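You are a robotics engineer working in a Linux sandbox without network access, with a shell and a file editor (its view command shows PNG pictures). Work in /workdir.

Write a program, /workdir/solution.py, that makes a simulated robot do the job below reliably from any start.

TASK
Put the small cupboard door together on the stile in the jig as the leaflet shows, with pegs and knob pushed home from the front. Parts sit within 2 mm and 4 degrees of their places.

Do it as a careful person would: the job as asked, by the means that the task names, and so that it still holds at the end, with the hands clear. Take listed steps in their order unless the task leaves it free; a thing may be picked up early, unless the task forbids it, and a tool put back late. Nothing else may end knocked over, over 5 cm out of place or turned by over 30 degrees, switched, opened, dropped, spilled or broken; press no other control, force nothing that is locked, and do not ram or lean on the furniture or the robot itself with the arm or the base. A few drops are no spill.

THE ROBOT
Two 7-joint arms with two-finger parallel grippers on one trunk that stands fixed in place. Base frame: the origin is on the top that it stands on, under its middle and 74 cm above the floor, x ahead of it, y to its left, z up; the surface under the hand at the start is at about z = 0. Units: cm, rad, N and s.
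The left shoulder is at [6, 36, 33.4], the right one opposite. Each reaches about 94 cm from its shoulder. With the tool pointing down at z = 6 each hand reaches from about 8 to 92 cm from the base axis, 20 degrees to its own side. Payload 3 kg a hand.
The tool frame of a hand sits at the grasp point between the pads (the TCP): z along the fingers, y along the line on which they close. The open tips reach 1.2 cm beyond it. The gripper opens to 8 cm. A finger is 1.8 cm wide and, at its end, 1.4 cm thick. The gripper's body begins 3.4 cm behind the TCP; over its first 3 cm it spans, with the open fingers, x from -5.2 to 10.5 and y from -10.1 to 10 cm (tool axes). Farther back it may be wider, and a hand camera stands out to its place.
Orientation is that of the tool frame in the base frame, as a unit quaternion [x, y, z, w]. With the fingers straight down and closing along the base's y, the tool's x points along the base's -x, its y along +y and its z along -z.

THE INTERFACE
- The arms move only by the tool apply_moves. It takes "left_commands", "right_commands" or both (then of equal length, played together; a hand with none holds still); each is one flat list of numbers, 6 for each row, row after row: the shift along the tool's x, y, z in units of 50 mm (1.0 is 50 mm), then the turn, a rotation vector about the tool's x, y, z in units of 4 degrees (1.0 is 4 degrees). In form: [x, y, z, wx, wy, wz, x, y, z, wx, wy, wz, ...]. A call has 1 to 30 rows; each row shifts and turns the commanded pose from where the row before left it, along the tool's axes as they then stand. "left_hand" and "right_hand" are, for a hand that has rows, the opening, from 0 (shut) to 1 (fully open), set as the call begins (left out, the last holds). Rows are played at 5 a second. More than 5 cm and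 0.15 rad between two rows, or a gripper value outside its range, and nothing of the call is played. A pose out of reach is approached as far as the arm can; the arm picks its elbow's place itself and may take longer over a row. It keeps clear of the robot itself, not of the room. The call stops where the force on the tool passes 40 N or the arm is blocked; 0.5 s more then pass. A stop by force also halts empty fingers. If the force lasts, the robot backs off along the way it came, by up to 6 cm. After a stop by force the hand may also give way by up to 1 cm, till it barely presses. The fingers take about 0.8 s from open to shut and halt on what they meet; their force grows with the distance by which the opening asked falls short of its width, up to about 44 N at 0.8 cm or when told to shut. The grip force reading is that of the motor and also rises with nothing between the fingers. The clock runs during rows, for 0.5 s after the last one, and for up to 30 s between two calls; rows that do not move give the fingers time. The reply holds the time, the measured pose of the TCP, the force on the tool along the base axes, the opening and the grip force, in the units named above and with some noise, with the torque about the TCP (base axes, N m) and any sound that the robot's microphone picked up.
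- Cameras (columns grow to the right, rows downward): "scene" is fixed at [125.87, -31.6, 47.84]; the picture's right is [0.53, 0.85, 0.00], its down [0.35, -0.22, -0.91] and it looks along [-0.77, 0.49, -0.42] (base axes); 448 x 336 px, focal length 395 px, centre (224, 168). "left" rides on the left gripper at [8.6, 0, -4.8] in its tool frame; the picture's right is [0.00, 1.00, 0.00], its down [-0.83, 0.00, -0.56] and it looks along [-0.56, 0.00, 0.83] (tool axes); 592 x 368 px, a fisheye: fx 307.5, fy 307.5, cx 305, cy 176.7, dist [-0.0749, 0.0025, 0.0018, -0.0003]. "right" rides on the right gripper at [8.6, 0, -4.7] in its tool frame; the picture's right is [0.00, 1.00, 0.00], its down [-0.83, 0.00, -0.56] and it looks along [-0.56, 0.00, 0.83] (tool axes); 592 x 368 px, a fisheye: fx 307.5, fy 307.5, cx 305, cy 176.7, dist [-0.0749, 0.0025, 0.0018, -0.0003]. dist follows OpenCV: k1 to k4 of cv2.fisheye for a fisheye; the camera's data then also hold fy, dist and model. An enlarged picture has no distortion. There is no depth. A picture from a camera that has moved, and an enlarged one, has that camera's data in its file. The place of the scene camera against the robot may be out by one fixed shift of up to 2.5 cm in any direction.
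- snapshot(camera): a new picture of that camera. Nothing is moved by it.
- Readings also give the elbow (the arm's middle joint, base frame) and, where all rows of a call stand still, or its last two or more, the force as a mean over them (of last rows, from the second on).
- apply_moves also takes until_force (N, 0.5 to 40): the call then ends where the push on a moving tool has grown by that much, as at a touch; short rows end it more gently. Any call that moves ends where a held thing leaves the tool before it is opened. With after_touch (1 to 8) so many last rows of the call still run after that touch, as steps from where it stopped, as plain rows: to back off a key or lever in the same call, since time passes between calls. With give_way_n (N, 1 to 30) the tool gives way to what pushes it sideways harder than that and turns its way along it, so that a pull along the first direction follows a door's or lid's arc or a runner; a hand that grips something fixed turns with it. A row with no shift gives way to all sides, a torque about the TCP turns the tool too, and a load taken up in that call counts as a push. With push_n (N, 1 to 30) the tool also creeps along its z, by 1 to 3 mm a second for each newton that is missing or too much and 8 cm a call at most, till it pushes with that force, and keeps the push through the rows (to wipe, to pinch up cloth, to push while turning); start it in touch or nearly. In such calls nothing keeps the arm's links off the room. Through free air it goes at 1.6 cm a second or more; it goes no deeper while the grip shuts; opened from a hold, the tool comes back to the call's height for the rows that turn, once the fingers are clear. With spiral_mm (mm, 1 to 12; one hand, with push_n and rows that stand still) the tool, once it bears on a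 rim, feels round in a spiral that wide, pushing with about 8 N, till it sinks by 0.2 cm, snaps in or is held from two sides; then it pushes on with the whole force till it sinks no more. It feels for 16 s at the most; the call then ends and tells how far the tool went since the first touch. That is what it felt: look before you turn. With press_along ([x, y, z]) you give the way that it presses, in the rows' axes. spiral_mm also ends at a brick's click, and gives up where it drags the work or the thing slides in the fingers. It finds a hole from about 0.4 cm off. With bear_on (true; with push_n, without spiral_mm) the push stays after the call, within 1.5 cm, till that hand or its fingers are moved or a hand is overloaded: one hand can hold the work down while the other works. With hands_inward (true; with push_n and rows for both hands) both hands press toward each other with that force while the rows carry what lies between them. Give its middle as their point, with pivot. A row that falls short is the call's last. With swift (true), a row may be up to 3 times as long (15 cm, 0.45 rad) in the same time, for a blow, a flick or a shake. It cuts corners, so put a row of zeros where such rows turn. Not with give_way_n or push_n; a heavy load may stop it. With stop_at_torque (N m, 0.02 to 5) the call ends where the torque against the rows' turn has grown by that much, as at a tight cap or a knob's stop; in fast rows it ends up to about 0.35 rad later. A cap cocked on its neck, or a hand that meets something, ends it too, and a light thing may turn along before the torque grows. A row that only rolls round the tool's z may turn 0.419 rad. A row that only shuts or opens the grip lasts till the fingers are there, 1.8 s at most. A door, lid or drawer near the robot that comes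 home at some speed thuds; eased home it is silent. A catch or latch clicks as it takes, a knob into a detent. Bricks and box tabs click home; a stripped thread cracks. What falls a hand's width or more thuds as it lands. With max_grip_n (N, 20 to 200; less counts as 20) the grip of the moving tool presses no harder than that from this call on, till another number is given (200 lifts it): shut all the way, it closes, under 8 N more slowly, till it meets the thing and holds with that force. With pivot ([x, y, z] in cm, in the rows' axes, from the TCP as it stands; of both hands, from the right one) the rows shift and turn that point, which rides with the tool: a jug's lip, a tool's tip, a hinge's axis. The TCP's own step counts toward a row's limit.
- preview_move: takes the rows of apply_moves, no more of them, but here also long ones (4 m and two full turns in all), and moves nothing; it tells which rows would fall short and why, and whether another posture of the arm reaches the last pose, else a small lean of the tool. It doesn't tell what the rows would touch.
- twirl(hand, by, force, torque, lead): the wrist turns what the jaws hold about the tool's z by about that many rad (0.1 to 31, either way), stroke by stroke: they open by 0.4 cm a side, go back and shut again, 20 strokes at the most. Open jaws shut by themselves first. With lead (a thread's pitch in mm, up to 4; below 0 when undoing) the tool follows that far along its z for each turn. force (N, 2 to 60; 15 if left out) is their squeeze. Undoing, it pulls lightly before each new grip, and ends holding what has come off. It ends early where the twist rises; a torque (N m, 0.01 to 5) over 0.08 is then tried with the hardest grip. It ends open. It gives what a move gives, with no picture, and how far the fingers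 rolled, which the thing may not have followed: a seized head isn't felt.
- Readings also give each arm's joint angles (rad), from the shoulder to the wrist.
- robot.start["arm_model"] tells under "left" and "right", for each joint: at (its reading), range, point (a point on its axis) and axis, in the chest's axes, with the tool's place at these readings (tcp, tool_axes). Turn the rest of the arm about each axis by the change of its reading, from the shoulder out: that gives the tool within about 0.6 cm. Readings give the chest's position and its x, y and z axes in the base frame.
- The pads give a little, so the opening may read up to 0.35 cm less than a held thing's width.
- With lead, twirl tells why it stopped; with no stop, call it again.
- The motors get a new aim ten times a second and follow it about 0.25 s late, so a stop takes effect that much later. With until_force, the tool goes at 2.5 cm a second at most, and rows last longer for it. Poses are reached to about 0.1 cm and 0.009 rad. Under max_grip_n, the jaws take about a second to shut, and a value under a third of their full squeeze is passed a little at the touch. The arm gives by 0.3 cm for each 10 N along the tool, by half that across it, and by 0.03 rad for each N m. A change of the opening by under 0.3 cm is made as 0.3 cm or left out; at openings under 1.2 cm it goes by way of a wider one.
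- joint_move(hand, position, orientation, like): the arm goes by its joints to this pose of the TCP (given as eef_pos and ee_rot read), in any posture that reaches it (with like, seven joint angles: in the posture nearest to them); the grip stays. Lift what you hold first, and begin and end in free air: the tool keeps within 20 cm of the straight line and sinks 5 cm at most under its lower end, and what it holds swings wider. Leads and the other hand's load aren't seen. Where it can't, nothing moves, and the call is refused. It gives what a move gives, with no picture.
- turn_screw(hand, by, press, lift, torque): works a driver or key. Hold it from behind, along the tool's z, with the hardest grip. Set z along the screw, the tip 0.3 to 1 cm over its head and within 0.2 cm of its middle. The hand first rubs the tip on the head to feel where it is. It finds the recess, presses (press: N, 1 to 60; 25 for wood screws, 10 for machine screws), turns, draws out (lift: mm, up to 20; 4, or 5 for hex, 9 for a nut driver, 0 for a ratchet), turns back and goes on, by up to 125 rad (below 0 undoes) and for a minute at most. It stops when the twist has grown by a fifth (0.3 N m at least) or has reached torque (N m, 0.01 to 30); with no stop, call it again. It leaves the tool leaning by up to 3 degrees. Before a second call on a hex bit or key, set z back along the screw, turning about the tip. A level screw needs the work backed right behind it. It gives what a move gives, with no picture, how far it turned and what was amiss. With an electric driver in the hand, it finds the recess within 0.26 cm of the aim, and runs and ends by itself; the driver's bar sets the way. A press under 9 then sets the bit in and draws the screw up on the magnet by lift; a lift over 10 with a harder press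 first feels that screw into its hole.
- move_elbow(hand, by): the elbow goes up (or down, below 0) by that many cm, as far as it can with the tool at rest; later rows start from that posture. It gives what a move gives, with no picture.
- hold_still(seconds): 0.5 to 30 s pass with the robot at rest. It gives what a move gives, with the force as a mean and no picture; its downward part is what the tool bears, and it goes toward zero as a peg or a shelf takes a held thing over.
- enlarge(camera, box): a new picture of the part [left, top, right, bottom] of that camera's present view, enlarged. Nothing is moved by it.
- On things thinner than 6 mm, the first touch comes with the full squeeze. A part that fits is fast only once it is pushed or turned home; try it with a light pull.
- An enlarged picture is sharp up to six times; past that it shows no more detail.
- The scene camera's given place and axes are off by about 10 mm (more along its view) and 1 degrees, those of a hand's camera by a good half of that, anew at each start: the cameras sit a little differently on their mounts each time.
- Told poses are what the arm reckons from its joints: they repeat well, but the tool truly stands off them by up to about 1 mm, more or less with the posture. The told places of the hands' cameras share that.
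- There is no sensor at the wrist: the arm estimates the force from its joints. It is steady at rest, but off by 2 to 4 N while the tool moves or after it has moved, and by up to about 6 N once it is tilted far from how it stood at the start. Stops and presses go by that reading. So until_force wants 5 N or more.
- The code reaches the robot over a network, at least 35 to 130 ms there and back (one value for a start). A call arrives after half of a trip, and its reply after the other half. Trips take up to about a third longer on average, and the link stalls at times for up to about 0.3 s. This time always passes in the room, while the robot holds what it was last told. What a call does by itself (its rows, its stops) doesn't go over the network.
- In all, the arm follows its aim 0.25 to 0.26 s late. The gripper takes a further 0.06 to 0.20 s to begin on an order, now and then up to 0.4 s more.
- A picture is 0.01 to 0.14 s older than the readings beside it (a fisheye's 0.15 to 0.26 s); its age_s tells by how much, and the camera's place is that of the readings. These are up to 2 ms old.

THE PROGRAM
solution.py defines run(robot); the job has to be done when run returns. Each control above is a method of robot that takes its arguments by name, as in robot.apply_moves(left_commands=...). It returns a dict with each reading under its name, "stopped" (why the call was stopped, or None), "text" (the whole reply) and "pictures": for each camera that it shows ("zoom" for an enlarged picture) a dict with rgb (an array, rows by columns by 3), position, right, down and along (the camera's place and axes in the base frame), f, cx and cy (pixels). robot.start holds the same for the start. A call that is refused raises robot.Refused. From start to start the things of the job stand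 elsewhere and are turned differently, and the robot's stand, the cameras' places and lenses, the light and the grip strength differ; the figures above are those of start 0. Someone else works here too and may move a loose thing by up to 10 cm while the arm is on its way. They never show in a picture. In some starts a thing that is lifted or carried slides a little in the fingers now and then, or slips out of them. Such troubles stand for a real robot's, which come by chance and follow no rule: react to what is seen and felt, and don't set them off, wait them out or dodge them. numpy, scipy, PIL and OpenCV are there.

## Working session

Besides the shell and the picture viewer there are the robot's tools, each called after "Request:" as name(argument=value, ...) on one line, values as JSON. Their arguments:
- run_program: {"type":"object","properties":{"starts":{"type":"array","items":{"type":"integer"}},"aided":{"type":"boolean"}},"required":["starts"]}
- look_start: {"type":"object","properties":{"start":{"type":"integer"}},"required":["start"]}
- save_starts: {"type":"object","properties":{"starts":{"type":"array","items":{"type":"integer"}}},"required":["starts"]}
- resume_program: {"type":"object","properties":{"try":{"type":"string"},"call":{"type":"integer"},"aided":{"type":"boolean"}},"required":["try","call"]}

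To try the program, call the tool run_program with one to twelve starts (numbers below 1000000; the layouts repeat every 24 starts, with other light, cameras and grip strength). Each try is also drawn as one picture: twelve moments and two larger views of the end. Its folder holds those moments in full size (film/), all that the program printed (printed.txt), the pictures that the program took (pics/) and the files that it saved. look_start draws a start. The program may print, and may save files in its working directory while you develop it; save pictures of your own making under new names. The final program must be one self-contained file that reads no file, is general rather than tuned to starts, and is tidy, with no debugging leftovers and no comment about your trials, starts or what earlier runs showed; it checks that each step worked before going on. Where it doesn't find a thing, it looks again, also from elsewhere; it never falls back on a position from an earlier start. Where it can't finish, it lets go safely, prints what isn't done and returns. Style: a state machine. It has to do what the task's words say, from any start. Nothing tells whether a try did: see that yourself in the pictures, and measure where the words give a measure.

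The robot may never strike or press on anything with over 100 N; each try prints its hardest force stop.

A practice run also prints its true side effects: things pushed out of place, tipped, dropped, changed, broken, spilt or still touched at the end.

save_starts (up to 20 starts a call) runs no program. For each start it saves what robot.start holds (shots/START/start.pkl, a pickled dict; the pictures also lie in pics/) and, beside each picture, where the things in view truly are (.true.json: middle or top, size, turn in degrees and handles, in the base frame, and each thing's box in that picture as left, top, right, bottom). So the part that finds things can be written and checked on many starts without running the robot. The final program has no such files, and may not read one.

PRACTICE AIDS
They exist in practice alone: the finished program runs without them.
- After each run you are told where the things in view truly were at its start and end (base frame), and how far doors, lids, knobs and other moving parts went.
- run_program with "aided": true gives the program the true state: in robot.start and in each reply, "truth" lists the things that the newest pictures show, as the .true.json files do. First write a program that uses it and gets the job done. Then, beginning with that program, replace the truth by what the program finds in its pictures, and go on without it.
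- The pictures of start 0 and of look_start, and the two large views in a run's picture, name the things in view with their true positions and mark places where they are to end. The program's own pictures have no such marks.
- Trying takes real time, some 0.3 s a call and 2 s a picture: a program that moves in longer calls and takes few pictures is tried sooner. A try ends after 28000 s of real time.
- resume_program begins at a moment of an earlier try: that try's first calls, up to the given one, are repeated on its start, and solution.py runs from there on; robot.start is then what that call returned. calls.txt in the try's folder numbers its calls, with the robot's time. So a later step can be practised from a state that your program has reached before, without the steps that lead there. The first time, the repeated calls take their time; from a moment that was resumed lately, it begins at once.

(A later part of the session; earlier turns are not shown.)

```bash
cd /workdir; cat src/j_job.py | tail -n +331; cat dev/t97.py
```

```text
        """Measure the held part against its place. Gives the new views."""
        slot, part, bench = self.slot, self.part, self.bench
        self.feel_load(arm)
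        window = CORNERS * slot.window @ bench.hinge.pose[:3, :3].T
        tip = part.middle + min(slot.lead, (slot.mouth - part.middle) @ slot.way) * slot.way
        views = bench.look(arm, np.vstack([tip + window, slot.mouth + window]), self.helper)
        held, door = bench.measure(arm, views, shift(*slot.mouth), earlier)
        if door < 0.6:
            bench.found = self.tries < 1
            raise Trouble("the door is not where it was")
        if held < 0.45:
            raise Trouble(f"the {part.kind} does not show in the hand")
        return views

    def left_to_go(self, arm):
        return (self.tool_for(0)[:3, 3] - arm.middle) @ self.slot.way

    def push(self, arm, aim, force, step=0.3):
        """Push the held part on till so much is left or the force is reached. Gives what is left."""
        way = self.slot.way
        self.rig.glide(arm, moved(arm.aim, (self.tool_for(aim) - arm.aim)[:3, 3] @ way * way), step, until_force=force)
        self.feel_load(arm)
        left = self.left_to_go(arm)
        log("pushed", force, "left", round(left, 3), arm.force @ self.bench.hinge.pose[:3, :3], (arm.middle - self.tool_for(left)[:3, 3]) @ self.bench.hinge.pose[:3, :3])  # DBG
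        return left

    def feel_in(self, arm):
        """Let the held part, which bears on a rim, feel round for its way in."""
        self.rig.play(arm, np.zeros((3, 6)), push_n=10, spiral_mm=3.5,
                      press_along=(self.slot.way @ arm.pose[:3, :3]).tolist())
        log("spiral")  # DBG

    def enter(self, arm):
        """Push the held part in gently, and see that it has truly entered. Gives what is left."""
        slot, part = self.slot, self.part
        enough = 0.3 if part.kind == "panel" else 1.26 if slot.is_pin else slot.depth - 0.45
        aim, force = 0.8 if slot.is_pin else -0.4, 7 if slot.pinched else 10
        left = self.push(arm, aim, force)
        if slot.pinched:
            self.rig.wriggle(arm, slot.way)
            left = self.push(arm, aim, force)
        elif left > enough and self.tries:
            self.feel_in(arm)
            left = self.push(arm, aim, force)
        if left < enough:
            held = part.place
            self.gauge(arm)
            left = self.left_to_go(arm)
            off, angle = apart(self.tool_for(left) @ part.place, part.pose)
            log("entered", round(left, 2), round(off, 2), round(angle, 3))  # DBG
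            part.place = held if slot.is_pin else part.place
            if left < enough + 0.15 and off < 1.0 and angle < 0.4:
                return left
        raise Trouble(f"the {part.kind} does not go in")

    def drive_home(self, arm, left):
        """Push harder on the held part, which has entered, and let go of it."""
        slot, part = self.slot, self.part
        for force, aim in slot.pushes:
            if left > max(1.5 * aim, 0.08):
                left = self.push(arm, aim, force, 0.15)
        if left > (1.4 if slot.is_pin else 0.4):
            raise Trouble(f"the {part.kind} does not go home")
        slot.part, part.slot = part, slot
        slot.plan = self.plan._replace(hold=arm.hold) if arm.hold.sure else self.plan
        self.let_go(arm, self.bench.hinge)
        return State.PRESS if slot.is_pin else State.VERIFY

    def insert(self):
        rig, bench, slot, arm = self.rig, self.bench, self.slot, self.plan.arm
        self.feel_load(arm)
        if apart(arm.pose, self.tool_for(slot.depth + 2))[0] > 1:
            rig.bring(arm, self.plan.q_place)
        bench.reset()
        rig.settle(arm, moved(self.tool_for(slot.depth + 2), bench.hinge.pose[:3, :3] @ slot.aside))
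        self.feel_load(arm)
        way_in = [self.tool_for(ahead) for ahead in np.linspace(slot.depth + 0.6, 0, 4)]
        self.helper = bench.post_helper(arm, slot, way_in + [way_in[-1] @ shift(z=-BACK)])
        views = self.gauge(arm)
        if room_along(HAND + fingers(arm.gap), self.tool_for(0.9 * slot.is_pin)[None], rig.all_but(self.part),
                      -slot.depth * slot.way)[0] < -0.1:
            raise Trouble(f"the {self.part.kind} has slid too far in the fingers")
        rig.settle(arm, self.tool_for(slot.depth + 0.7))
        self.gauge(arm, views)
        rig.settle(arm, self.tool_for(slot.depth + 0.4))
        if slot.kind == "panel" and self.push(arm, slot.depth - 2.0, 10) > slot.depth - 1.7:
            raise Trouble("the panel does not pass between the tenons")
        return self.drive_home(arm, self.enter(arm))

    def verify(self):
        slot, bench = self.slot, self.bench
        if not bench.track():
            return State.SURVEY
        out = bench.inspect(slot)
        if out is None and slot.is_pin and slot.presses < 2:
            return State.PRESS
        if out is None:
            bench.lose(slot.part, slot.part.middle)
            raise Trouble(f"the {slot.name} is not in its place")
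        if out > (HOME if slot.presses < 2 else TOLERANCE):
            return State.PRESS
        slot.done = True
        return State.CHOOSE

    def press(self):
        """Bring home a part that stands out: pinch or poke a pin, take hold of any other and push again."""
        rig, slot, part = self.rig, self.slot, self.slot.part
        slot.presses += 1
        if slot.presses > 5:
            self.trouble = Trouble(f"the {slot.name} does not go home")
            return State.GIVE_UP
        if slot.is_pin:
            if not self.bench.track():
                return State.SURVEY
            for other in self.bench.slots:
                other.shaken = other.is_pin and other.done
            (self.pinch_home if slot.pinched else self.poke_home)(-part.shape.edges[:, 0, 1].min())
            part.pose = slot.nearest(part.pose, slot.pose)
            return State.VERIFY
        self.part, self.plan = part, slot.plan
        arm, hold = self.plan.arm, self.plan.hold
        rig.jaws(arm, hold.width + 0.9)
        rig.bring(arm, self.plan.q_place)
        if self.bench.standing_out(slot, self.bench.look(arm, around(part, 2.0))) is None:
            return State.VERIFY
        target = inv(self.bench.home) @ self.plan.target
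        part.pose = moved(self.bench.board.pose @ target, part.middle - (self.bench.board.pose @ target)[:3, 3])
        self.grasp(arm, part, hold, -3 * slot.way)
        slot.part = part.slot = None
        return self.drive_home(arm, slot.depth)

    def reach_pin(self, tools, costs, gap):
        """Bring a hand to the best of the tool poses, which are given against the slot's place. Gives the arm."""
        rig, slot, tools = self.rig, self.slot, np.array(tools)
        poses, plans = slot.pose @ tools, []
        backs = -BACK * poses[:, :3, 2]
        free = room_along(HAND.grown(0.25) + fingers(gap), poses, rig.all_but(slot.part), backs) > 0.05
        for arm in rig.arms:
            q, awkward = postures_along(rig, arm, poses, [backs], rig.all_but(arm))
            plans += zip(np.where(free, costs + awkward, np.inf), itertools.repeat(arm), q, tools)
        cost, arm, q, tool = min(plans, key=lambda plan: plan[0])
        if not np.isfinite(cost):
            raise Trouble(f"no hand reaches the {slot.name}")
        rig.jaws(arm, gap)
        rig.bring(arm, q)
        if self.bench.align(self.bench.look(arm, carry(slot.pose, CORNERS * [5, 4, 3])), slot.pose) < 0.45:
            raise Trouble("the door does not show clearly")
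        rig.settle(arm, slot.pose @ tool @ shift(z=-4))
        if not rig.glide(arm, slot.pose @ tool, 0.5, until_force=9):
            raise Trouble(f"the hand met something at the {slot.name}")
        return arm

    def pinch_home(self, head):
        """Squeeze a pin, whose head is so long, and its stile together."""
        rig, slot, width = self.rig, self.slot, head + 2.0
        over = shift(0, 2 - width / 2, 0) @ turn(X, math.pi * (slot.place[2, 2] < 0))
        ways = grid((0, -0.3, 0.3), (-1, 1))
        arm = self.reach_pin([over @ pinch(side * Y, lean, (0, 0, 0)) for lean, side in ways], abs(ways[:, 0]), width + 3.4)
        rig.jaws(arm, 0)
        rig.read(rig.robot.hold_still(seconds=0.7))
        log("pinched", arm.name, arm.gap, width, arm.force @ self.bench.hinge.pose[:3, :3])  # DBG
        there = arm.gap > width - 0.5
        rig.jaws(arm, width + 2.0)
        rig.glide(arm, arm.aim @ shift(z=-BACK))
        if not there:
            self.bench.lose(slot.part, slot.part.middle)
            raise Trouble(f"the {slot.name} is not in its hole")

    def poke_home(self, head):
        """Push on the end of a pin, whose head is so long, with the edge of the shut fingers."""
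        rig, slot = self.rig, self.slot
        ways = grid(np.array([35, 40, 45, 50, 60]) * DEG, (0, math.pi))
        tools = [shift(y=-head - 2) @ edgewise(tilt) @ turn(Z, flip) for tilt, flip in ways]
        arm = self.reach_pin(tools, abs(ways[:, 0] - 45 * DEG), 0)
        start, force = arm.aim, 1 + 7 * slot.presses
        rig.glide(arm, moved(start, (2.1 + 0.04 * force) * slot.way), 0.15, until_force=force)
        log("poked", arm.name, (arm.middle - start[:3, 3]) @ self.bench.hinge.pose[:3, :3], arm.force @ self.bench.hinge.pose[:3, :3])  # DBG
        rig.glide(arm, start, 0.7)
        rig.glide(arm, start @ shift(z=-BACK))

    def check(self):
        """Look closely once more at the pins that were shaken, and at what looks amiss in a view of the whole door."""
        self.checks += 1
        if self.checks > 5:
            return State.FINISH
        doubtful = [slot for slot in self.bench.slots if slot.shaken] or self.bench.review()
        for slot in doubtful:
            slot.done, slot.shaken, slot.presses = False, False, 0
        return State.CHOOSE if doubtful else State.FINISH

    # -- when something went wrong ---------------------------------------------
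    def over_rest(self, part):
        return norm((part.middle - carry(self.bench.board.pose, part.rest[:3, 3]))[:2]) < 3

    def recover(self):
        """Find out what the hands hold, and draw them back. A part that slips as it is lifted is set down again."""
        rig, bench, slot = self.rig, self.bench, self.slot
        rig.read(rig.robot.hold_still(seconds=1.0))
        if isinstance(self.trouble, Knock):
            bench.found = False
        for arm in sorted(rig.arms, key=lambda arm: bool(arm.load)):
            part = arm.load
            if part and arm.squeeze < HOLDING:
                rig.jaws(arm, 0)
            if part and arm.gap < 0.3:
                if not self.over_rest(part):
                    bench.lose(part, part.middle)
                part.base, part.place, arm.load = bench.board, part.rest, None
            elif part and abs(arm.gap - arm.hold.width) > 0.5 and self.over_rest(part):
                rig.glide(arm, moved(arm.pose, -LIFT * Z), 0.4, until_force=5)
                self.let_go(arm, bench.board)
                part.place = part.rest
            if arm.load:
                self.tries += 1
                if slot and apart(arm.pose, self.tool_for(slot.depth / 2))[0] < slot.depth / 2 + 1.5:
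                    if slot.pinched:
                        rig.wriggle(arm, slot.way, min(self.left_to_go(arm) - slot.depth, 0))
                    rig.glide(arm, moved(arm.aim, (self.left_to_go(arm) - slot.depth - 2) * slot.way), 0.6)
                elif rig.clearance(arm, arm.q, rig.shell(arm), rig.obstacles(arm))[0] < 1.5:
                    rig.glide(arm, moved(arm.pose, LIFT * Z), until_force=15)
            elif rig.clearance(arm, arm.q, rig.shell(arm), rig.obstacles(arm))[0] < 1.5:
                rig.jaws(arm, max(arm.gap + 0.9, arm.hold.width + 0.9 if part else 0))
                rig.glide(arm, arm.pose @ shift(z=-BACK), until_force=15)
        for arm in rig.arms:
            if not arm.load:
                with contextlib.suppress(Trouble):
                    rig.park(arm)
        return State.CHOOSE

    def give_up(self):
        """Put down what a hand still holds."""
        rig, part, self.slot = self.rig, self.part, None
        for arm in rig.arms:
            if arm.load:
                with contextlib.suppress(Trouble, rig.robot.Refused):
                    self.plan = self.plan_to_lay(part)
                    if self.plan:
                        self.lay_down()
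            if arm.load:
                rig.glide(arm, moved(arm.pose, -arm.middle[2] * Z), 0.5, until_force=6)
                self.let_go(arm, self.bench.board)
        return State.FINISH

    def finish(self):
        for arm in self.rig.arms:
                self.rig.park(arm)
        undone = [slot.name for slot in self.bench.slots if not slot.done]
        print(f"Not done: {', '.join(undone)} ({self.trouble})" if undone else "The door is together.")
        return State.END


def run(robot):
    (restored(robot) if robot.start["time"] > 1 else Job(robot)).run()  # DBG
    return  # DBG
    Job(robot).run()
exec(open('/workdir/dev/lib.py').read())
CASES=[('047_start1049','0288'),('047_start1049','0340'),('048_start1057','0261'),('048_start1057','0314'),('048_start1060','0315'),('048_start1062','0506'),('048_start1064','0288'),('048_start1067','0331'),('048_start1067','0377'),('048_start1056','0079'),('048_start1056','0160')]
def case(k):
    d,ck=CASES[k]; job=load_ck(f'/workdir/runs/{d}/ck/{ck}.pkl'); b=job.bench
    if '1056' in d: part=[r for r in b.loose('rail') if r.place[1,3]>8][0]
    else: part=max(b.loose('panel'),key=lambda p:min(norm(p.place[:3,3]-r[:3,3]) for r in RACKS['panel']))
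    part.failures=[]
    return job,part
if __name__=='__main__' and len(sys.argv)>1:
  for k in range(len(CASES)):
    job,part=case(k); rig=job.rig; t=time.time()
    h=holds_for(rig,part,FAIR); t1=time.time()-t
    p=choose_lift(rig,part) if part.kind=='panel' else job.plan_to_lay(part)
    B=inv(job.bench.board.pose)
    print(k,CASES[k],part.place[:3,3],'n',part.place[:3,1],collections.Counter(x.width for x in h).most_common(),p and (round(p.cost,1),p.arm.name,p.hold.width,p.hold.tool[:3,3],p.hold.tool[:3,2]),round(t1,1),round(time.time()-t,1))
```

```bash
cd /workdir; cat src/i_bench.py
```

```text
# ----------------------------------------------------------------------------
# The bench: what the pictures have shown of the things on the table
# ----------------------------------------------------------------------------
# Pairs of an eye and what it looks at, in the board frame.
SURVEY = {"right": [((-25, 2, 42), (-22, 2, 2)), ((-44, 8, 33), (-22, -2, 2)), ((-16, 26, 44), (-14, 8, 2)),
                    ((-8, 8, 44), (-2, 28, 12))],
          "left": [((2, -6, 42), (-12, 0, 2)), ((-22, -32, 30), (-22, -8, 3)), ((-2, 14, 40), (-14, 8, 2)),
                   ((16, -28, 32), (12, -4, 3))]}

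# How far a fit may move each kind of thing: three shifts and three turns.
HAND_MOUNT = [0.6, 0.6, 1.0, 0.012, 0.012, 0.012]
SCENE_MOUNT = [1.5, 1.5, 2.5, 0.02, 0.02, 0.02]
FREE = [1, 1, 1, 0.03, 0.03, 0.03]
STEADY = [0.04, 0.04, 0.04, 0.001, 0.001, 0.001]
SWAY = [0.05, 0.05, 0.05, 0.001, 0.001, 0.001]
NEARBY = [0.15, 0.15, 0.15, 0.004, 0.004, 0.004]
ON_BOARD = [0.05, 0.05, 0.02, 0.003, 0.003, 0.003]
IN_JOINT = [0.03, 0.03, 0.02, 0.012, 0.012, 0.012]
LOOSE = [0.3, 0.3, 0.2, 0.04, 0.04, 0.06]
IN_HAND = [0.3, 0.05, 0.3, 0.01, 0.06, 0.01]
ASKEW = [0.3, 0.3, 0.3, 0.1, 0.1, 0.1]


class Lost:
    """A part that has to be looked for, near a point or anywhere."""

    def __init__(self, kind, near):
        self.kind, self.near = kind, near


def directions(headings, heights):
    return np.array([[math.cos(a) * math.cos(e), math.sin(a) * math.cos(e), math.sin(e)]
                     for a, e in grid(headings, heights) * DEG])


def around(body, margin=1.0):
    """The corners of a box round the body."""
    ends = body.shape.edges[:, :2].reshape(-1, 3)
    return carry(body.pose, grid(*np.transpose([ends.min(axis=0) - margin, ends.max(axis=0) + margin])))


class Bench:
    """The board, the door and the loose parts, and the ways to look at them.

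    The board is fitted anew wherever a hand works, which takes up that arm's own error there;
    home is its pose from the survey, kept up with the scene camera.
    """

    def __init__(self, rig):
        self.rig, self.rng = rig, rig.rng
        self.board, self.home = Body("board", BOARD, np.eye(4)), None
        self.hinge, self.hinge_home = Body("hinge stile", HINGE_STILE, HINGE_AT, self.board), HINGE_AT
        self.leaflet = Body("leaflet", LEAFLET, np.eye(4))
        self.steps = door_steps(self.hinge)
        self.slots = [slot for step in self.steps for slot in step]
        self.bodies = rig.bodies = [self.board, self.hinge]
        self.bodies += [Part(kind, place, self.board) for kind, places in RACKS.items() for place in places]
        self.lost = [Lost("rail", None) for _ in JOINTS]
        self.views, self.found = [], False
        self.watched, self.clearness = None, 0     # the scene camera's own error, and how well it shows the board

    def loose(self, *kinds):
        return [b for b in self.bodies if isinstance(b, Part) and b.base is self.board and b.kind in (kinds or Part.KINDS)]

    def others(self, body):
        return boxes_of([b for b in self.bodies if b is not body])

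    def reset(self):
        """Put board and door back at home."""
        self.board.pose, self.hinge.place = self.home, self.hinge_home
        for slot in self.slots:
            if slot.done:
                slot.part.place = slot.nearest(slot.part.place)

    def track(self):
        """Follow the board, which may creep on the table, with the scene camera. Tells whether it is still found."""
        self.reset()
        view = self.rig.picture(None, carry(self.home, grid((-36, 30), (-18, 18), (0, 8))))
        slack = {self.board: [0.5, 0.5, 0.001, 0.0001, 0.0001, 0.02], self.hinge: None}
        share, _ = fit([view], slack, self.bodies, reach=(0.8, 0.4, 0.2, 0.1))[self.board]
        if self.watched is None:
            self.watched, self.clearness = inv(self.home) @ self.board.pose, share
        now = self.board.pose @ inv(self.watched)
        log("track", round(share, 2), round(self.clearness, 2), untwist(inv(self.home) @ now)[[0, 1, 5]])  # DBG
        if share < self.clearness - 0.18:
            self.found = False
        elif share > 0.55 and np.dot(apart(self.home, now), (1, 20)) > 0.1:
            self.home = now
        self.reset()
        return self.found

    def lose(self, part, near):
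        if part.slot:
            part.slot.part, part.slot.done, part.slot.presses = None, False, 0
        self.bodies.remove(part)
        self.lost.append(Lost(part.kind, near))

    # -- the whole table -----------------------------------------------------
    def tour(self, stations, span):
        """Pictures from the stations, taken from above all that may stand on the table, and of the span."""
        rig, views = self.rig, []
        rig.unseen = Boxes.span((-45, 38), both(24), (0, 16)).at(self.board.pose)
        if self.leaflet not in self.bodies:
            rig.unseen += Boxes.span(both(35), (17, 55), (0, 27)).at(self.board.pose)
        for arm in rig.arms:
            if arm.middle[2] < 30:
                rig.park(arm)
        for arm in rig.arms[::-1]:
            own = []
            for eye, target in stations[arm.name]:
                offsets = np.vstack([np.zeros(3), 6 * np.eye(3), -6 * np.eye(3)[:2], 8 * self.rng.normal(size=(3, 3))])
                q, cost = rig.viewpoint(arm, carry(self.board.pose, target), carry(self.board.pose, eye + offsets),
                                        0.15 * norm(offsets, axis=1), own)
                if np.isfinite(cost):
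                    rig.travel(arm, q)
                    own.append(rig.picture(arm, carry(arm.pose @ CAMERA_MOUNT, grid((-7.2, 7.2), (-7.8, 5.5), [10]))))
            rig.park(arm)
            views += own
        rig.unseen = Boxes()
        return views + [rig.picture(None, carry(self.board.pose, points)) for points in span]

    def mounts(self, views, sway):
        """The slack of the views and of their lenses."""
        return {**{view.lens: SCENE_MOUNT if view.lens is self.rig.scene_lens else HAND_MOUNT for view in views},
                **dict.fromkeys(views, sway)}

    def aim_scene_lens(self, views, marks):
        """Fit the scene camera to the marks from several starts. Gives the share of their edges that match."""
        lens, trials = self.rig.scene_lens, []
        starts = [twist((0, 0, 0, *step, 0)) for step in sorted(0.015 * grid(range(-3, 4), range(-3, 4)), key=norm)]
        for lens.fix, rough in [(lens.fix, ()), (starts[0], (2, 1))] + [(start, (1,)) for start in starts]:
            shares = fit(views, {**dict.fromkeys(marks), **self.mounts(views, None)}, rough=rough,
                         reach=(0.8, 0.5, 0.3, 0.2, 0.1), count=150)
            trials.append((overall(shares.values()), lens.fix))
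            if trials[-1][0] > 0.78:
                break
        share, lens.fix = max(trials, key=lambda trial: trial[0])
        log("scene", [round(t[0], 2) for t in trials])  # DBG
        return share

    def survey(self):
        """Find the board, how the cameras sit, the leaflet and the lost parts. Tells whether the board was found."""
        rig = self.rig
        if self.home is None:
            cameras = {"left": rig.left, "right": rig.right, "scene": None}
            self.board.pose, _ = find_board([rig.view_of(p, cameras[name]) for name, p in rig.cameras.items()], self.rng)
        views = self.views = self.tour(SURVEY, [grid((-42, end), (-22, 24), (0, 10)) for end in (36, 2)])
        self.board.pose, _ = find_board(views, self.rng, self.board.pose)
        marks = [self.hinge] + self.loose("stile", "panel") + [s.part for s in self.slots if s.part and not s.is_pin]
        slack = {self.board: [3, 3, 0.05, 0.001, 0.001, 0.1], **dict.fromkeys(marks)}
        near, far = views[:-2], views[-2:]
        fit(near, {**slack, **self.mounts(near, None)}, rough=(3, 2, 1.2), reach=(), count=200)
        fit(near, {**slack, **self.mounts(near, FREE)}, rough=(1.5, 1, 0.6), reach=(0.8, 0.5, 0.3, 0.2), count=200)
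        clear = self.aim_scene_lens(far, [self.board] + marks)
        slack.update(dict.fromkeys(marks, ON_BOARD))
        shares = fit(views, {**slack, **self.mounts(views, STEADY)}, reach=(0.15, 0.1), count=200)
        log([untwist(l.fix) for l in (rig.left.lens, rig.right.lens, rig.scene_lens)], [round(norm(v.sway[:3, 3]), 2) for v in views])  # DBG
        log("board", shares)  # DBG
        self.home, self.hinge_home, self.watched = self.board.pose, self.hinge.place, None
        self.leaflet.pose, _ = find_leaflet(views, self.board, self.rng)
        if self.leaflet not in self.bodies:
            self.bodies.append(self.leaflet)
        fit(views, {self.leaflet: [1, 1, 0.01, 0.001, 0.001, 0.05]}, self.bodies, reach=(0.8, 0.4, 0.2))
        self.found = min(shares[self.board][0], shares[self.hinge][0], clear) > 0.62
        if self.found:
            for slot in self.slots:
                slot.done = slot.done and (slot.is_pin or shares[slot.part][0] > 0.55)
            self.identify(views)
        else:
            rig.left.lens.fix = rig.right.lens.fix = np.eye(4)
        return self.found

    def calibrate(self):
        """Refine the cameras' mounts, the board and the parts with all pictures since the survey."""
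        slack = {self.board: [0.3, 0.3, 0.05, 0.001, 0.001, 0.01], self.hinge: ON_BOARD}
        slack.update(dict.fromkeys(self.loose("rail", "stile", "panel"), [0.2, 0.2, 0.2, 0.03, 0.03, 0.03]))
        fit(self.views, {**slack, **self.mounts(self.views, STEADY)}, self.bodies, reach=(0.4, 0.2, 0.1, 0.06), count=150)
        self.home, self.hinge_home, self.views, self.watched = self.board.pose, self.hinge.place, [], None

    def identify(self, views):
        """Give up the loose parts that the views don't show in their places, and find the lost ones."""
        for part in self.loose():
            before = part.place
            share, count = fit(views, {part: LOOSE}, self.bodies, reach=(0.5, 0.25, 0.12), count=100)[part]
            if count > 30 and share < 0.5:
                log("missing", part.kind, round(share, 2), count)  # DBG
                self.lose(part, carry(self.board.pose, before[:3, 3]))
            elif count < 100 or part.kind != "rail":
                part.place = before
        for lost in sorted(self.lost, key=lambda lost: list(Part.KINDS).index(lost.kind)):
            region = (self.board.middle, 60) if lost.near is None else (lost.near, 20)
            found = find_part(lost.kind, Part.KINDS[lost.kind][0], views, self.board, self.bodies, self.rng, *region)
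            if found is not None:
                part = Part(lost.kind, inv(self.board.pose) @ found, self.board)
                part.place = rolled(part.place, Z) if part.is_pin else part.place
                self.bodies.append(part)
                self.lost.remove(lost)
                log("found", lost.kind, untwist(self.bodies[-1].place))  # DBG

    def search(self, near):
        """Look for the lost parts from all round a point."""
        spot = np.append(carry(inv(self.board.pose), near)[:2], 2.0)
        turned = self.rng.uniform(0, 60)
        ring = [spot + 32 * way for way in directions(turned + np.arange(0, 360, 72), [58])] + [spot + 32 * Z]
        ring.sort(key=lambda eye: carry(self.board.pose, eye)[1])
        stations = {"right": [(eye, spot) for eye in ring[:3]], "left": [(eye, spot) for eye in ring[3:]]}
        views = self.tour(stations, [spot + CORNERS * [16, 16, 6]])
        fit(views, {self.board: None, self.hinge: None, **dict.fromkeys(views, NEARBY)}, self.bodies, reach=(0.3, 0.15))
        keep(views[:3], self.bodies, "search")  # DBG
        self.identify(views)

    # -- one thing from near by ----------------------------------------------
    def visit(self, arms, target, eyes, costs, move, count):
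        """Move the camera that does it most easily to one of the eyes, which come best first. Gives its arm, or None.

        So many of the first eyes are tried, and some of the others. An eye with no way to it rules out its like.
        """
        for _ in range(3):
            some = [*range(len(eyes))[:count], *range(len(eyes))[count::1 + len(eyes) // (4 * count)]]
            choices = [(*self.rig.viewpoint(arm, target, eyes[some], costs[some]), arm) for arm in arms if some]
            q, cost, arm = min(choices, key=lambda choice: choice[1], default=(None, np.inf, None))
            if not np.isfinite(cost):
                break
            with contextlib.suppress(NoWay):
                move(arm, q)
                return arm
            log("no way to an eye")  # DBG
            others = norm(eyes - (arm.chain.forward(q)[0] @ CAMERA_MOUNT)[:3, 3], axis=1) > 10
            eyes, costs = eyes[others], costs[others]
        return None

    def look_at(self, target, eyes, costs):
        """Bring either hand's camera to one of the eyes. Gives its arm, or None."""
        order = np.argsort(costs)
        return self.visit(self.rig.arms, target, eyes[order], costs[order], self.rig.bring, 6)

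    def look(self, arm, points, helper=None):
        """Enlarged pictures of the points by the arm's camera, the scene camera and the helper's camera."""
        others = [None, helper] if helper else [None]
        return [self.rig.picture(arm, points)] + [self.rig.picture(a, points).ride(self.board, self.home) for a in others]

    def post_helper(self, arm, slot, tools):
        """Bring the other hand's camera to see the slot from another side, clear of the arm at these poses.

        Gives that hand, or None.
        """
        rig, helper, target = self.rig, self.rig.other(arm), slot.mouth - 0.8 * slot.way
        postures, _ = arm.chain.solve(np.array(tools), [arm.q] * len(tools), 12)
        swept = [(HAND + fingers(arm.gap + 0.9)).at(tool) + arm.limbs(q) for tool, q in zip(tools, postures)]
        screens = self.others(arm.load) + swept[0]
        mouths = slot.mouth + slot.corners @ self.hinge.pose[:3, :3].T
        marks = np.vstack([mouths - back * slot.way for back in (0.3, 0.9, 1.6)])
        sights = unit(target - np.array([(tools[0] @ CAMERA_MOUNT)[:3, 3], rig.cameras["scene"]["position"]]))
        ways = directions(range(0, 360, 15), (5, 12, 22, 35, 50))
        eyes = np.vstack([target + far * ways for far in (*(slot.viewing * np.array([1.1, 1.5, 1.9])), 37, 44)])
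        ways = unit(eyes - target)
        hidden = np.array([screens.hide(eye, marks).mean() for eye in eyes])
        costs = (3 * (ways @ slot.way) ** 2 + (ways @ sights.T) ** 2 @ [2, 1] + 4 * hidden
                 + 0.06 * norm(eyes - target, axis=1) + self.rng.uniform(0, 0.4, len(eyes)))
        order = [k for k in np.argsort(costs) if hidden[k] < 0.4 and screens.distances(eyes[k:k + 1]).min() > 5]
        rig.unseen = sum(swept, Boxes()).grown(1.0)
        posted = self.visit([helper], target, eyes[order], costs[order], rig.travel, 10)
        rig.unseen = Boxes()
        log("helper", carry(inv(self.hinge.pose), (helper.pose @ CAMERA_MOUNT)[:3, 3]) - carry(inv(self.hinge.pose), target)) if posted else log("no helper", len(order))  # DBG
        return posted

    def read_side(self, rail, side):
        """Look for a groove in one of a rail's narrow sides. Tells whether the rail is still there."""
        screens, scored = self.others(rail), []
        for eye in np.vstack([rail.middle + far * directions(range(0, 360, 20), (22, 33, 44, 55, 75)) for far in (22, 34)]):
            if side * (eye - rail.middle) @ rail.pose[:3, 0] > 0.4 * norm(eye - rail.middle):
                seen, square = side_in_sight(rail, side, eye, screens)
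                if seen.sum() >= 8:
                    scored.append((3 * (1 - square) + 1.5 * (1 - seen.mean()) + 0.02 * norm(eye - rail.middle), eye))
        arm = self.look_at(rail.middle, np.array([s[1] for s in scored]), np.array([s[0] for s in scored]))
        if arm is None:
            return True
        view = self.rig.picture(arm, around(rail))
        spread = [1.2, 1.2, 0.2, 0.03, 0.03, 0.15]
        there = seek([view], rail, shift(*rail.middle), spread, LOOSE, self.bodies, self.rng) > 0.6
        keep([view], self.bodies, "side")  # DBG
        if there:
            rail.grooves[int(side > 0)] += groove_evidence(view, rail, side, screens)
            self.views += [view] if self.views else []
        return there

    def fit_door(self, views, focus, reach, extra=None):
        """Fit board and door, and the extra bodies with their slack, as they stand round the focus."""
        slack = {self.board: (focus, NEARBY), self.hinge: ON_BOARD, **{view: SWAY for view in views if view.base}}
        for slot in self.slots:
            if slot.done and not slot.is_pin:
                slot.part.place = slot.nearest(slot.part.place)
                slack[slot.part] = (self.hinge.pose @ shift(slot.place[0, 3]), IN_JOINT)
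        return fit(views, {**slack, **(extra or {})}, self.bodies, reach=reach)

    def locate(self, view, focus, door):
        """Fit the board to one hand camera's view, from several starts across it."""
        trials = []
        for step in sorted(0.22 * grid((0, -1, 1), (0, -1, 1)), key=norm):
            self.board.pose = moved(self.home, view.pose[:3, :2] @ step)
            shares = fit([view], {self.board: (focus, NEARBY), **dict.fromkeys(door)}, self.bodies,
                         reach=(0.2, 0.1, 0.06), count=120)
            drift = norm(carry(self.board.pose @ inv(self.home), focus[:3, 3]) - focus[:3, 3])
            trials.append((overall(shares.values()) - 0.2 * drift, self.board.pose))
            if trials[-1][0] > 0.85:
                break
        self.board.pose = max(trials, key=lambda trial: trial[0])[1]
        self.note = f"{trials[0][0]:.2f}>{max(t[0] for t in trials):.2f} {carry(inv(self.home) @ self.board.pose @ inv(self.home), focus[:3, 3]) - carry(inv(self.home), focus[:3, 3])}"  # DBG

    def align(self, views, focus):
        """Fit board and door afresh, and tie the other cameras' views to them. Gives the share that matches."""
        self.reset()
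        door = [self.hinge] + [slot.part for slot in self.slots if slot.done and not slot.is_pin]
        fit(views[1:2], {self.board: None, **dict.fromkeys(door), views[1]: NEARBY}, self.bodies,
            reach=(0.3, 0.15, 0.1), count=150)
        note = ""  # DBG
        for view in views[2:]:
            self.locate(view.ride(None, None), focus, door)
            view.ride(self.board, self.board.pose)
            note = "helper " + self.note  # DBG
        self.locate(views[0], focus, door)
        share = overall(self.fit_door(views, focus, (0.16, 0.08)).values())
        log("  align", round(share, 2), self.note, note)  # DBG
        return share

    def refit(self, part, arm, far=1.2, angle=0.15):
        """Look at a loose part and fit it anew, so far from where it was. Tells whether it is there."""
        views, before = self.look(arm, around(part, far + 1)), part.place
        self.align(views, shift(*part.middle))
        share = seek(views, part, shift(*part.middle), [far, far, 0.2, 0.03, 0.03, angle], LOOSE, self.bodies, self.rng)
        if share > 0.5:
            share = self.fit_door(views, shift(*part.middle), (0.15, 0.1, 0.06), {part: LOOSE})[part][0]
        keep(views, self.bodies, "refit")  # DBG
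        if share < 0.6:
            part.place = before
        return share >= 0.6

    def measure(self, arm, views, focus, earlier=()):
        """Fit the held part and the door together; earlier views count for the part unless it has slid since.

        Gives the shares of the part's and the door's edges that match.
        """
        part, slack = arm.load, IN_HAND if arm.hold.sure else ASKEW
        for view, before in zip(views[1:], earlier[1:]):
            view.home, view.sway = before.home, before.sway
        if not earlier:
            self.align(views, focus)
        if not earlier or fit(views, {part: None}, self.bodies, reach=(0.1,))[part][0] < 0.65:
            for view in earlier:
                view.stale = part
            seek(views, part, arm.pose, np.array(slack) * [4, 2, 4, 4, 6, 1], slack, self.bodies, self.rng)
        shares = self.fit_door([*views, *earlier], focus, (0.16, 0.08, 0.05), {part: (arm.pose, slack)})
        held, _ = shares.pop(part)
        log("measure", part.kind, round(held, 2), "door", round(overall(shares.values()), 2), "hand", untwist(part.place @ arm.hold.tool), len(earlier))  # DBG
        keep(views, self.bodies, "measure")  # DBG
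        return held, overall(shares.values())

    def see_held(self, arm, cameras):
        """Fit the part that the arm holds in the air to pictures by these cameras. Tells whether it shows.

        It may have swung about the fingertips.
        """
        part, tips, held, trials = arm.load, shift(z=TIP - 0.4), arm.load.place, []
        views = [self.rig.picture(camera, around(part, 3.0)) for camera in cameras]
        for swing in (0, -0.5, 0.5, -1.0, 1.0, -1.5, 1.5):
            part.place = tips @ turn(Y, swing) @ inv(tips) @ held
            share = seek(views, part, arm.pose @ tips, [1.2, 0.2, 1.0, 0.1, 0.35, 0.1], ASKEW, self.bodies, self.rng)
            trials.append((share - 0.05 * abs(swing), part.place))
            if share > 0.7:
                break
        share, place = max(trials, key=lambda trial: trial[0])
        part.place = place if share > 0.5 else held
        keep(views, self.bodies, "held")  # DBG
        return share > 0.5

    def standing_out(self, slot, views):
        """How far the slot's part stands out of its place; None where the views don't show it there."""
        part, done, trials = slot.part, slot.done, []
        slot.done = False
        if self.align(views, slot.pose) < 0.45:
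            raise Trouble("the door does not show clearly")
        place, way = slot.nearest(part.pose, slot.pose), slot.way
        for out in (0, 0.25, 0.5, 0.8, 1.1, 1.5, 1.9, 2.3):
            part.pose, droop = moved(place, -out * way), slot.is_pin * min(out, 1.0)
            slack = (frame(way, X + Y + Z, slot.mouth), [0.03, 0.03, 0.2, 0.01 + 0.06 * droop, 0.01 + 0.06 * droop, 0.01])
            share, count = fit(views, {part: slack}, self.bodies, reach=(0.2 + 0.2 * droop, 0.12, 0.06), count=200)[part]
            trials.append((share * min(1, count / 30), part.place))
        share, part.place = max(trials, key=lambda trial: trial[0])
        slot.done = done
        out = max((place[:3, 3] - carry(part.pose, p) + place[:3, :3] @ p) @ way for p in slot.corners)
        log("out", slot.name, round(out, 3), [round(t[0], 2) for t in trials])  # DBG
        keep(views, self.bodies, "verify")  # DBG
        return out if share > 0.5 else None

    def inspect(self, slot):
        """How far the slot's part stands out, seen from near by across its way in."""
        part, place = slot.part, slot.pose
        target = place[:3, 3] - (0.6 if slot.is_pin else 0) * slot.way
        ways = directions(range(180, 361, 15), (5, 20, 35, 50, 65, 80)) @ self.hinge.pose[:3, :3].T
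        slant = np.abs(ways @ slot.way) if slot.is_pin else 1 - ways @ -self.hinge.pose[:3, 1]
        good = (slant > 0.15) & (slant < 0.6) if slot.is_pin else slant < 0.3
        eyes = np.vstack([target + far * slot.viewing * ways[good] for far in (1, 1.4)])
        costs = np.tile(3 * slant[good], 2) + 0.04 * norm(eyes - target, axis=1)
        free = [not self.others(part).grown(-0.1).hide(eye, target[None] - 0.7 * self.hinge.pose[:3, 1])[0] for eye in eyes]
        arm = self.look_at(target, eyes[free], costs[free])
        if arm is None:
            raise Trouble(f"no camera gets a view of the {slot.name}")
        return self.standing_out(slot, self.look(arm, around(part, 2.0)))

    def review(self):
        """The slots whose parts do not show in their places in a picture of the whole door."""
        middle = self.hinge.pose @ shift(z=6.1)
        ways = directions(range(240, 301, 15), (35, 45, 55)) @ self.hinge.pose[:3, :3].T
        arm = self.look_at(middle[:3, 3], middle[:3, 3] + 28 * ways, 2 * np.abs(ways @ middle[:3, 0]))
        if arm is None:
            raise Trouble("no camera gets a view of the door")
        views = self.look(arm, carry(middle, CORNERS * [14, 4, 9]))
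        self.align(views, middle)
        shares = fit(views[:1], {slot.part: IN_JOINT for slot in self.slots}, self.bodies, reach=(0.12, 0.08))
        log("review", shares)  # DBG
        keep(views, self.bodies, "review")  # DBG
        return [slot for slot in self.slots if shares[slot.part][0] < 0.5 and shares[slot.part][1] > 20]
```

```bash
cd /workdir; cat src/a_geom.py; cat dev/lib.py; cat dev/ed.py; cat dev/t95.py
```

```text
"""Put the small cupboard door together on the stile in the jig.

The leaflet's order is: middle rail, end rails with their grooves inward, panels, knob stile, pegs, knob.
Shapes of the board and the parts are fitted to the edges in the pictures. Each part is taken, measured in
the hand against its place, pushed in by feel and then looked at to see that it is home. The steps are the
states of the class Job, at the end of this file.
"""
import collections
import contextlib
import enum
import functools
import itertools
import math

import cv2
import numpy as np
from scipy import ndimage
from scipy.sparse.csgraph import dijkstra
from scipy.spatial.transform import Rotation

# ----------------------------------------------------------------------------
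# Geometry helpers (cm, rad; poses are 4 x 4 matrices)
# ----------------------------------------------------------------------------
X, Y, Z = np.eye(3)
DEG = math.pi / 180
inv = np.linalg.inv
norm = np.linalg.norm


def pose(rot=None, pos=(0, 0, 0)):
    m = np.eye(4)
    if rot is not None:
        m[:3, :3] = rot
    m[:3, 3] = pos
    return m


def shift(x=0.0, y=0.0, z=0.0):
    return pose(None, (x, y, z))


def turn(axis, angle):
    return pose(Rotation.from_rotvec(np.asarray(axis, float) * angle).as_matrix())


def twist(v):
    """Pose from three shifts and a rotation vector, or poses from rows of them."""
    v = np.array(v, float)
    m = np.tile(np.eye(4), v.shape[:-1] + (1, 1))
    m[..., :3, :3], m[..., :3, 3] = Rotation.from_rotvec(v[..., 3:]).as_matrix(), v[..., :3]
    return m


def rotvec(m):
    return Rotation.from_matrix(m[..., :3, :3]).as_rotvec()


def untwist(m):
    return np.concatenate([m[:3, 3], rotvec(m)])


def moved(m, by):
    out = m.copy()
    out[:3, 3] += by
    return out


def carry(m, points):
    return np.asarray(points, float) @ m[:3, :3].T + m[:3, 3]


def unit(v):
    v = np.asarray(v, float)
    return v / np.maximum(norm(v, axis=-1, keepdims=True), 1e-12)


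def grid(*axes):
    return np.array(list(itertools.product(*axes)), float)


CORNERS = grid((-1, 1), (-1, 1), (-1, 1))


def frame(z, y, pos):
    """Pose with the given z axis and a y axis as near to y as may be."""
    z = unit(z)
    y = unit(y - z * np.dot(y, z))
    return pose(np.column_stack([np.cross(y, z), y, z]), pos)


def apart(a, b):
    d = untwist(inv(a) @ b)
    return norm(d[:3]), norm(d[3:])


def between(a, b, s):
    rot = a[:3, :3] @ Rotation.from_rotvec(s * rotvec(inv(a) @ b)).as_matrix()
    return pose(rot, a[:3, 3] + s * (b[:3, 3] - a[:3, 3]))


class Chain:
    """Kinematics of one arm, for many postures at once."""

    def __init__(self, model, chest):
        self.at = np.array(model["at"])
        self.low, self.high = np.array(model["range"]).T
        self.points = carry(chest, model["point"])
        self.axes = unit(np.array(model["axis"]) @ chest[:3, :3].T)
        rot = Rotation.from_matrix(np.array(model["tool_axes"]).T).as_matrix()
        self.tool = chest @ pose(rot, model["tcp"])
        self.skew = np.array([np.cross(np.eye(3), a) for a in self.axes])

    def links(self, q):
        """How each link has moved from the model's posture: (n, 7, 4, 4)."""
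        d = np.atleast_2d(q) - self.at
        out = np.zeros((len(d), 7, 4, 4))
        out[:, :, 3, 3] = 1
        rot = (np.eye(3) + np.sin(d)[..., None, None] * self.skew
               + (1 - np.cos(d))[..., None, None] * (self.skew @ self.skew))
        out[:, :, :3, :3] = rot
        out[:, :, :3, 3] = self.points - np.einsum("njab,jb->nja", rot, self.points)
        for j in range(1, 7):
            out[:, j] = out[:, j - 1] @ out[:, j]
        return out

    def forward(self, q):
        return self.links(q)[:, 6] @ self.tool

    def jacobian(self, q):
        links = self.links(q)
        tool = links[:, 6] @ self.tool
        axes = np.einsum("njab,jb->nja", links[..., :3, :3], self.axes)
        points = np.einsum("njab,jb->nja", links[..., :3, :3], self.points) + links[..., :3, 3]
        slide = np.cross(axes, tool[:, None, :3, 3] - points) / 30
        return tool, np.concatenate([slide, axes], axis=2).transpose(0, 2, 1)

    def solve(self, goals, seeds, steps=40, centre=0.0):
        """Postures for the goals from the seeds, and which of them arrived."""
        q = np.array(seeds, float).reshape(-1, 7)
        goals = np.broadcast_to(goals, (len(q), 4, 4))
        low, high = self.low + 0.04, self.high - 0.04
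        for step in range(steps + 1):
            tool, jac = self.jacobian(q)
            err = np.concatenate([(goals[:, :3, 3] - tool[:, :3, 3]) / 30,
                                  rotvec(goals[:, :3, :3] @ tool[:, :3, :3].transpose(0, 2, 1))], axis=1)
            size = norm(err, axis=1)
            if step == steps or (size.max() < 2e-4 and not centre):
                break
            free = np.clip(np.minimum(q - low, high - q) / 0.15, 0.05, 1)
            weighted = jac * free[:, None, :]
            square = weighted @ jac.transpose(0, 2, 1) + (1e-4 + 0.05 * size ** 2)[:, None, None] * np.eye(6)
            wish = np.zeros_like(q)
            if centre and step < steps - 6:
                wish = centre * (np.exp((self.low - q) / 0.35) - np.exp((q - self.high) / 0.35))
                err = err - np.einsum("nab,nb->na", jac, wish)
            dq = wish + np.einsum("nab,na->nb", weighted, np.linalg.solve(square, err[..., None])[..., 0])
            dq *= np.minimum(1, 0.6 / np.maximum(np.abs(dq).max(axis=1), 1e-9))[:, None]
            q = np.clip(q + dq, low, high)
        return q, size < 2e-3

    def room(self, q):
        """Distance of the nearest joint from its limit."""
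        return np.minimum(q - self.low, self.high - q).min(axis=-1)
import pickle,glob,time,sys
exec(''.join(open(f).read() for f in sorted(glob.glob('/workdir/src/*.py'))))
def log(*a): print(*a)
def keep(*a): pass
np.set_printoptions(precision=3,suppress=True,linewidth=150)
def draw(v,bodies,sc=1,extra=()):
    im=cv2.resize(v.rgb[...,::-1].copy(),None,fx=sc,fy=sc,interpolation=cv2.INTER_CUBIC if sc>=1 else cv2.INTER_AREA)
    scr=boxes_of(list(bodies)+list(extra))
    for k,b in enumerate(bodies):
        pts,n=v.outline(b,scr,900)
        if len(pts):
            px,_=v.project(carry(b.pose,pts))
            for p in (px+0.5)*sc: cv2.circle(im,(int(p[0]),int(p[1])),0,[(0,255,0),(0,0,255),(255,0,255),(0,255,255)][k%4],-1)
    return im
def sheet(ims,nc,out='/workdir/dev/m.png'):
    h=max(i.shape[0] for i in ims); w=max(i.shape[1] for i in ims); nr=(len(ims)+nc-1)//nc
    M=np.zeros((nr*h,nc*w,3),np.uint8)
    for k,i in enumerate(ims):
        r,c=divmod(k,nc); M[r*h:r*h+i.shape[0],c*w:c*w+i.shape[1]]=i
    cv2.imwrite(out,M)
def ortho(v,F,xr,yr,s,grid=1):
    A,Bq=np.meshgrid(np.arange(xr[0],xr[1],1/s)+.5/s,np.arange(yr[0],yr[1],1/s)+.5/s)
    px,ok=v.project(carry(F,np.dstack([A,Bq,0*A])))
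    im=cv2.remap(v.rgb[...,::-1].copy(),px.astype('f4'),None,cv2.INTER_CUBIC)
    for g in np.arange(math.ceil(xr[0]/grid)*grid,xr[1],grid):
        x=int((g-xr[0])*s); im[::4,x]=(0,255,0); cv2.putText(im,f'{g:g}',(x,12),0,.4,(0,0,255),1)
    for g in np.arange(math.ceil(yr[0]/grid)*grid,yr[1],grid):
        y=int((g-yr[0])*s); im[y,::4]=(0,255,0); cv2.putText(im,f'{g:g}',(0,y),0,.4,(0,0,255),1)
    return im
def unpack(r):
    if isinstance(r,str): return r
    r['pictures']={c:{**p,'rgb':cv2.imdecode(np.frombuffer(p['rgb'],np.uint8),1)} for c,p in r['pictures'].items()}; return r
def records(d):
    f=open(d+'/rec.pkl','rb')
    while True:
        try: n,kw,r=pickle.load(f)
        except EOFError: return
        yield n,kw,unpack(r)
class End(BaseException): pass
class Replay:
    class Refused(Exception): pass
    def __init__(s,d,upto=10**9):
        s.it=records(d); s.start=next(s.it)[2]; s.n=0; s.upto=upto; s.truth=s.start.get('truth'); s.time=0
    def __getattr__(s,name):
        def call(**kw):
            s.n+=1
            try: n,k,r=next(s.it)
            except StopIteration: raise End('end')
            if n!=name or s.n>s.upto: raise End(f'call {s.n}: recorded {n}, asked {name}')
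            if isinstance(r,str): raise s.Refused(r)
            s.time=r.get('time',s.time)
            if r.get('truth'): s.truth=r['truth']
            return r
        return call
def true_things(start):
    import json
    T={}
    for c in ['scene','right','left']:
        for t in json.load(open(f'/workdir/shots/{start%24}/pics/000_{c}.true.json'))['things']: T[t['name'],tuple(t['centre'])]=t
    return list(T.values())
def true_board(start):
    b=[t for t in true_things(start) if t['name']=='door board'][0]; return shift(*b['centre'][:2],0)@turn(Z,135*DEG)
def load_views(d):
    it=records(d); st=next(it)[2]
    class R: start=st
    rig=Rig(R); arms={"left": rig.left, "right": rig.right, "scene": None}
    v0=[rig.view_of(p, arms[n]) for n,p in st['pictures'].items()]; vs=[]; truth={}
    for n,kw,r in it:
        if isinstance(r,str): continue
        rig.read(r)
        for t in r.get('truth') or []: truth[t['name'],tuple(t['centre'])]=t
        if n=='enlarge': vs.append(rig.view_of(r['pictures']['zoom'],arms[kw['camera']])); vs[-1].cam=kw['camera']
    return rig,v0,vs,list(truth.values())
def calibrated(d):
    s=int(d.split('start')[1]); rig,v0,vs,truth=load_views(d)
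    B,sc=find_board(v0,rig.rng); B,sc=find_board(vs,rig.rng,B)
    board=Body('board',BOARD,B); hinge=Body('hinge',HINGE_STILE,HINGE_AT,board)
    stile=Body('stile',KNOB_STILE,shift(0,-11,3)@turn(X,math.pi),board)
    panels=[Body('panel',PANEL,shift(x,y,6.45),board) for x,y in PANEL_RACKS]
    L=[rig.left.lens,rig.right.lens,rig.scene_lens]
    sl={board:[3,3,.05,.001,.001,.1],hinge:None,stile:None,panels[0]:None,panels[1]:None}
    fit(vs,sl,rough=(3,2,1.2,.7),reach=(.5,.3,.2,.1),lenses=L,count=200)
    return rig,vs,list(sl),true_things(s)
def cached(d):
    s=int(d.split('start')[1]); rig,v0,vs,truth=load_views(d); B,L=pickle.load(open('/workdir/dev/cache.pkl','rb'))[d]
    rig.left.lens.fix,rig.right.lens.fix,rig.scene_lens.fix=L
    board=Body('board',BOARD,B); hinge=Body('hinge',HINGE_STILE,HINGE_AT,board)
    stile=Body('stile',KNOB_STILE,shift(0,-11,3)@turn(X,math.pi),board)
    panels=[Body('panel',PANEL,shift(x,y,6.45),board) for x,y in PANEL_RACKS]
    pins=[Body('peg',PEG,shift(x,y,CRADLE_TOP),board) for x,y in PEG_CRADLES]+[Body('knob',KNOB,shift(*KNOB_CRADLE,CRADLE_TOP),board)]
    return rig,vs,[board,hinge,stile]+panels+pins,true_things(s)
SURVEYS=sorted(glob.glob('/workdir/runs/009*')+glob.glob('/workdir/runs/010*'))
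def load_ck(path):
    G=globals(); N={k:v for k,v in G.items() if not k.startswith('_') and isinstance(v,(type,list,Shape))}
    for k,(sh,g) in Part.KINDS.items(): N['grips '+k]=g
    N.update(robot=None,views=[])
    class U(pickle.Unpickler):
        def persistent_load(s,k): return N[k]
    return U(open(path,'rb')).load()[1]
def sub(p,*pairs):
    p='/workdir/'+p; s=open(p).read()
    for a,b in zip(pairs[::2],pairs[1::2]):
        assert s.count(a)==1,(p,a,s.count(a)); s=s.replace(a,b)
    open(p,'w').write(s)
exec(open('/workdir/dev/lib.py').read())
NEW=HAND; OLD=HAND.only([0,1,2,3,5,6])+Boxes.span((0, 9), both(2.4), (-16, -11.5)).at(turn(Z, 225 * DEG))
for ck in ('0057','0079'):
  for name,HAND in (('new',NEW),('old',OLD)):
    job=load_ck(f'/workdir/runs/048_start1056/ck/{ck}.pkl'); rig=job.rig; bench=job.bench
    part=[r for r in bench.loose('rail') if r.place[1,3]>8][0]
    t=time.time()
    print(ck,name,untwist(inv(bench.board.pose)@bench.leaflet.pose),'holds',len(holds_for(rig,part,SURE)),len(holds_for(rig,part,FAIR)),'lay',job.plan_to_lay(part) is not None,end=' ')
    s=choose_slide(rig,bench.board,part); print('slide',s and (s.cost,s.arm.name,untwist(part.place@s.path[-1])),time.time()-t)
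print(part.place,part.pose); print(bench.leaflet.shape.boxes.poses[:,:3,3],bench.leaflet.shape.boxes.halves)
```

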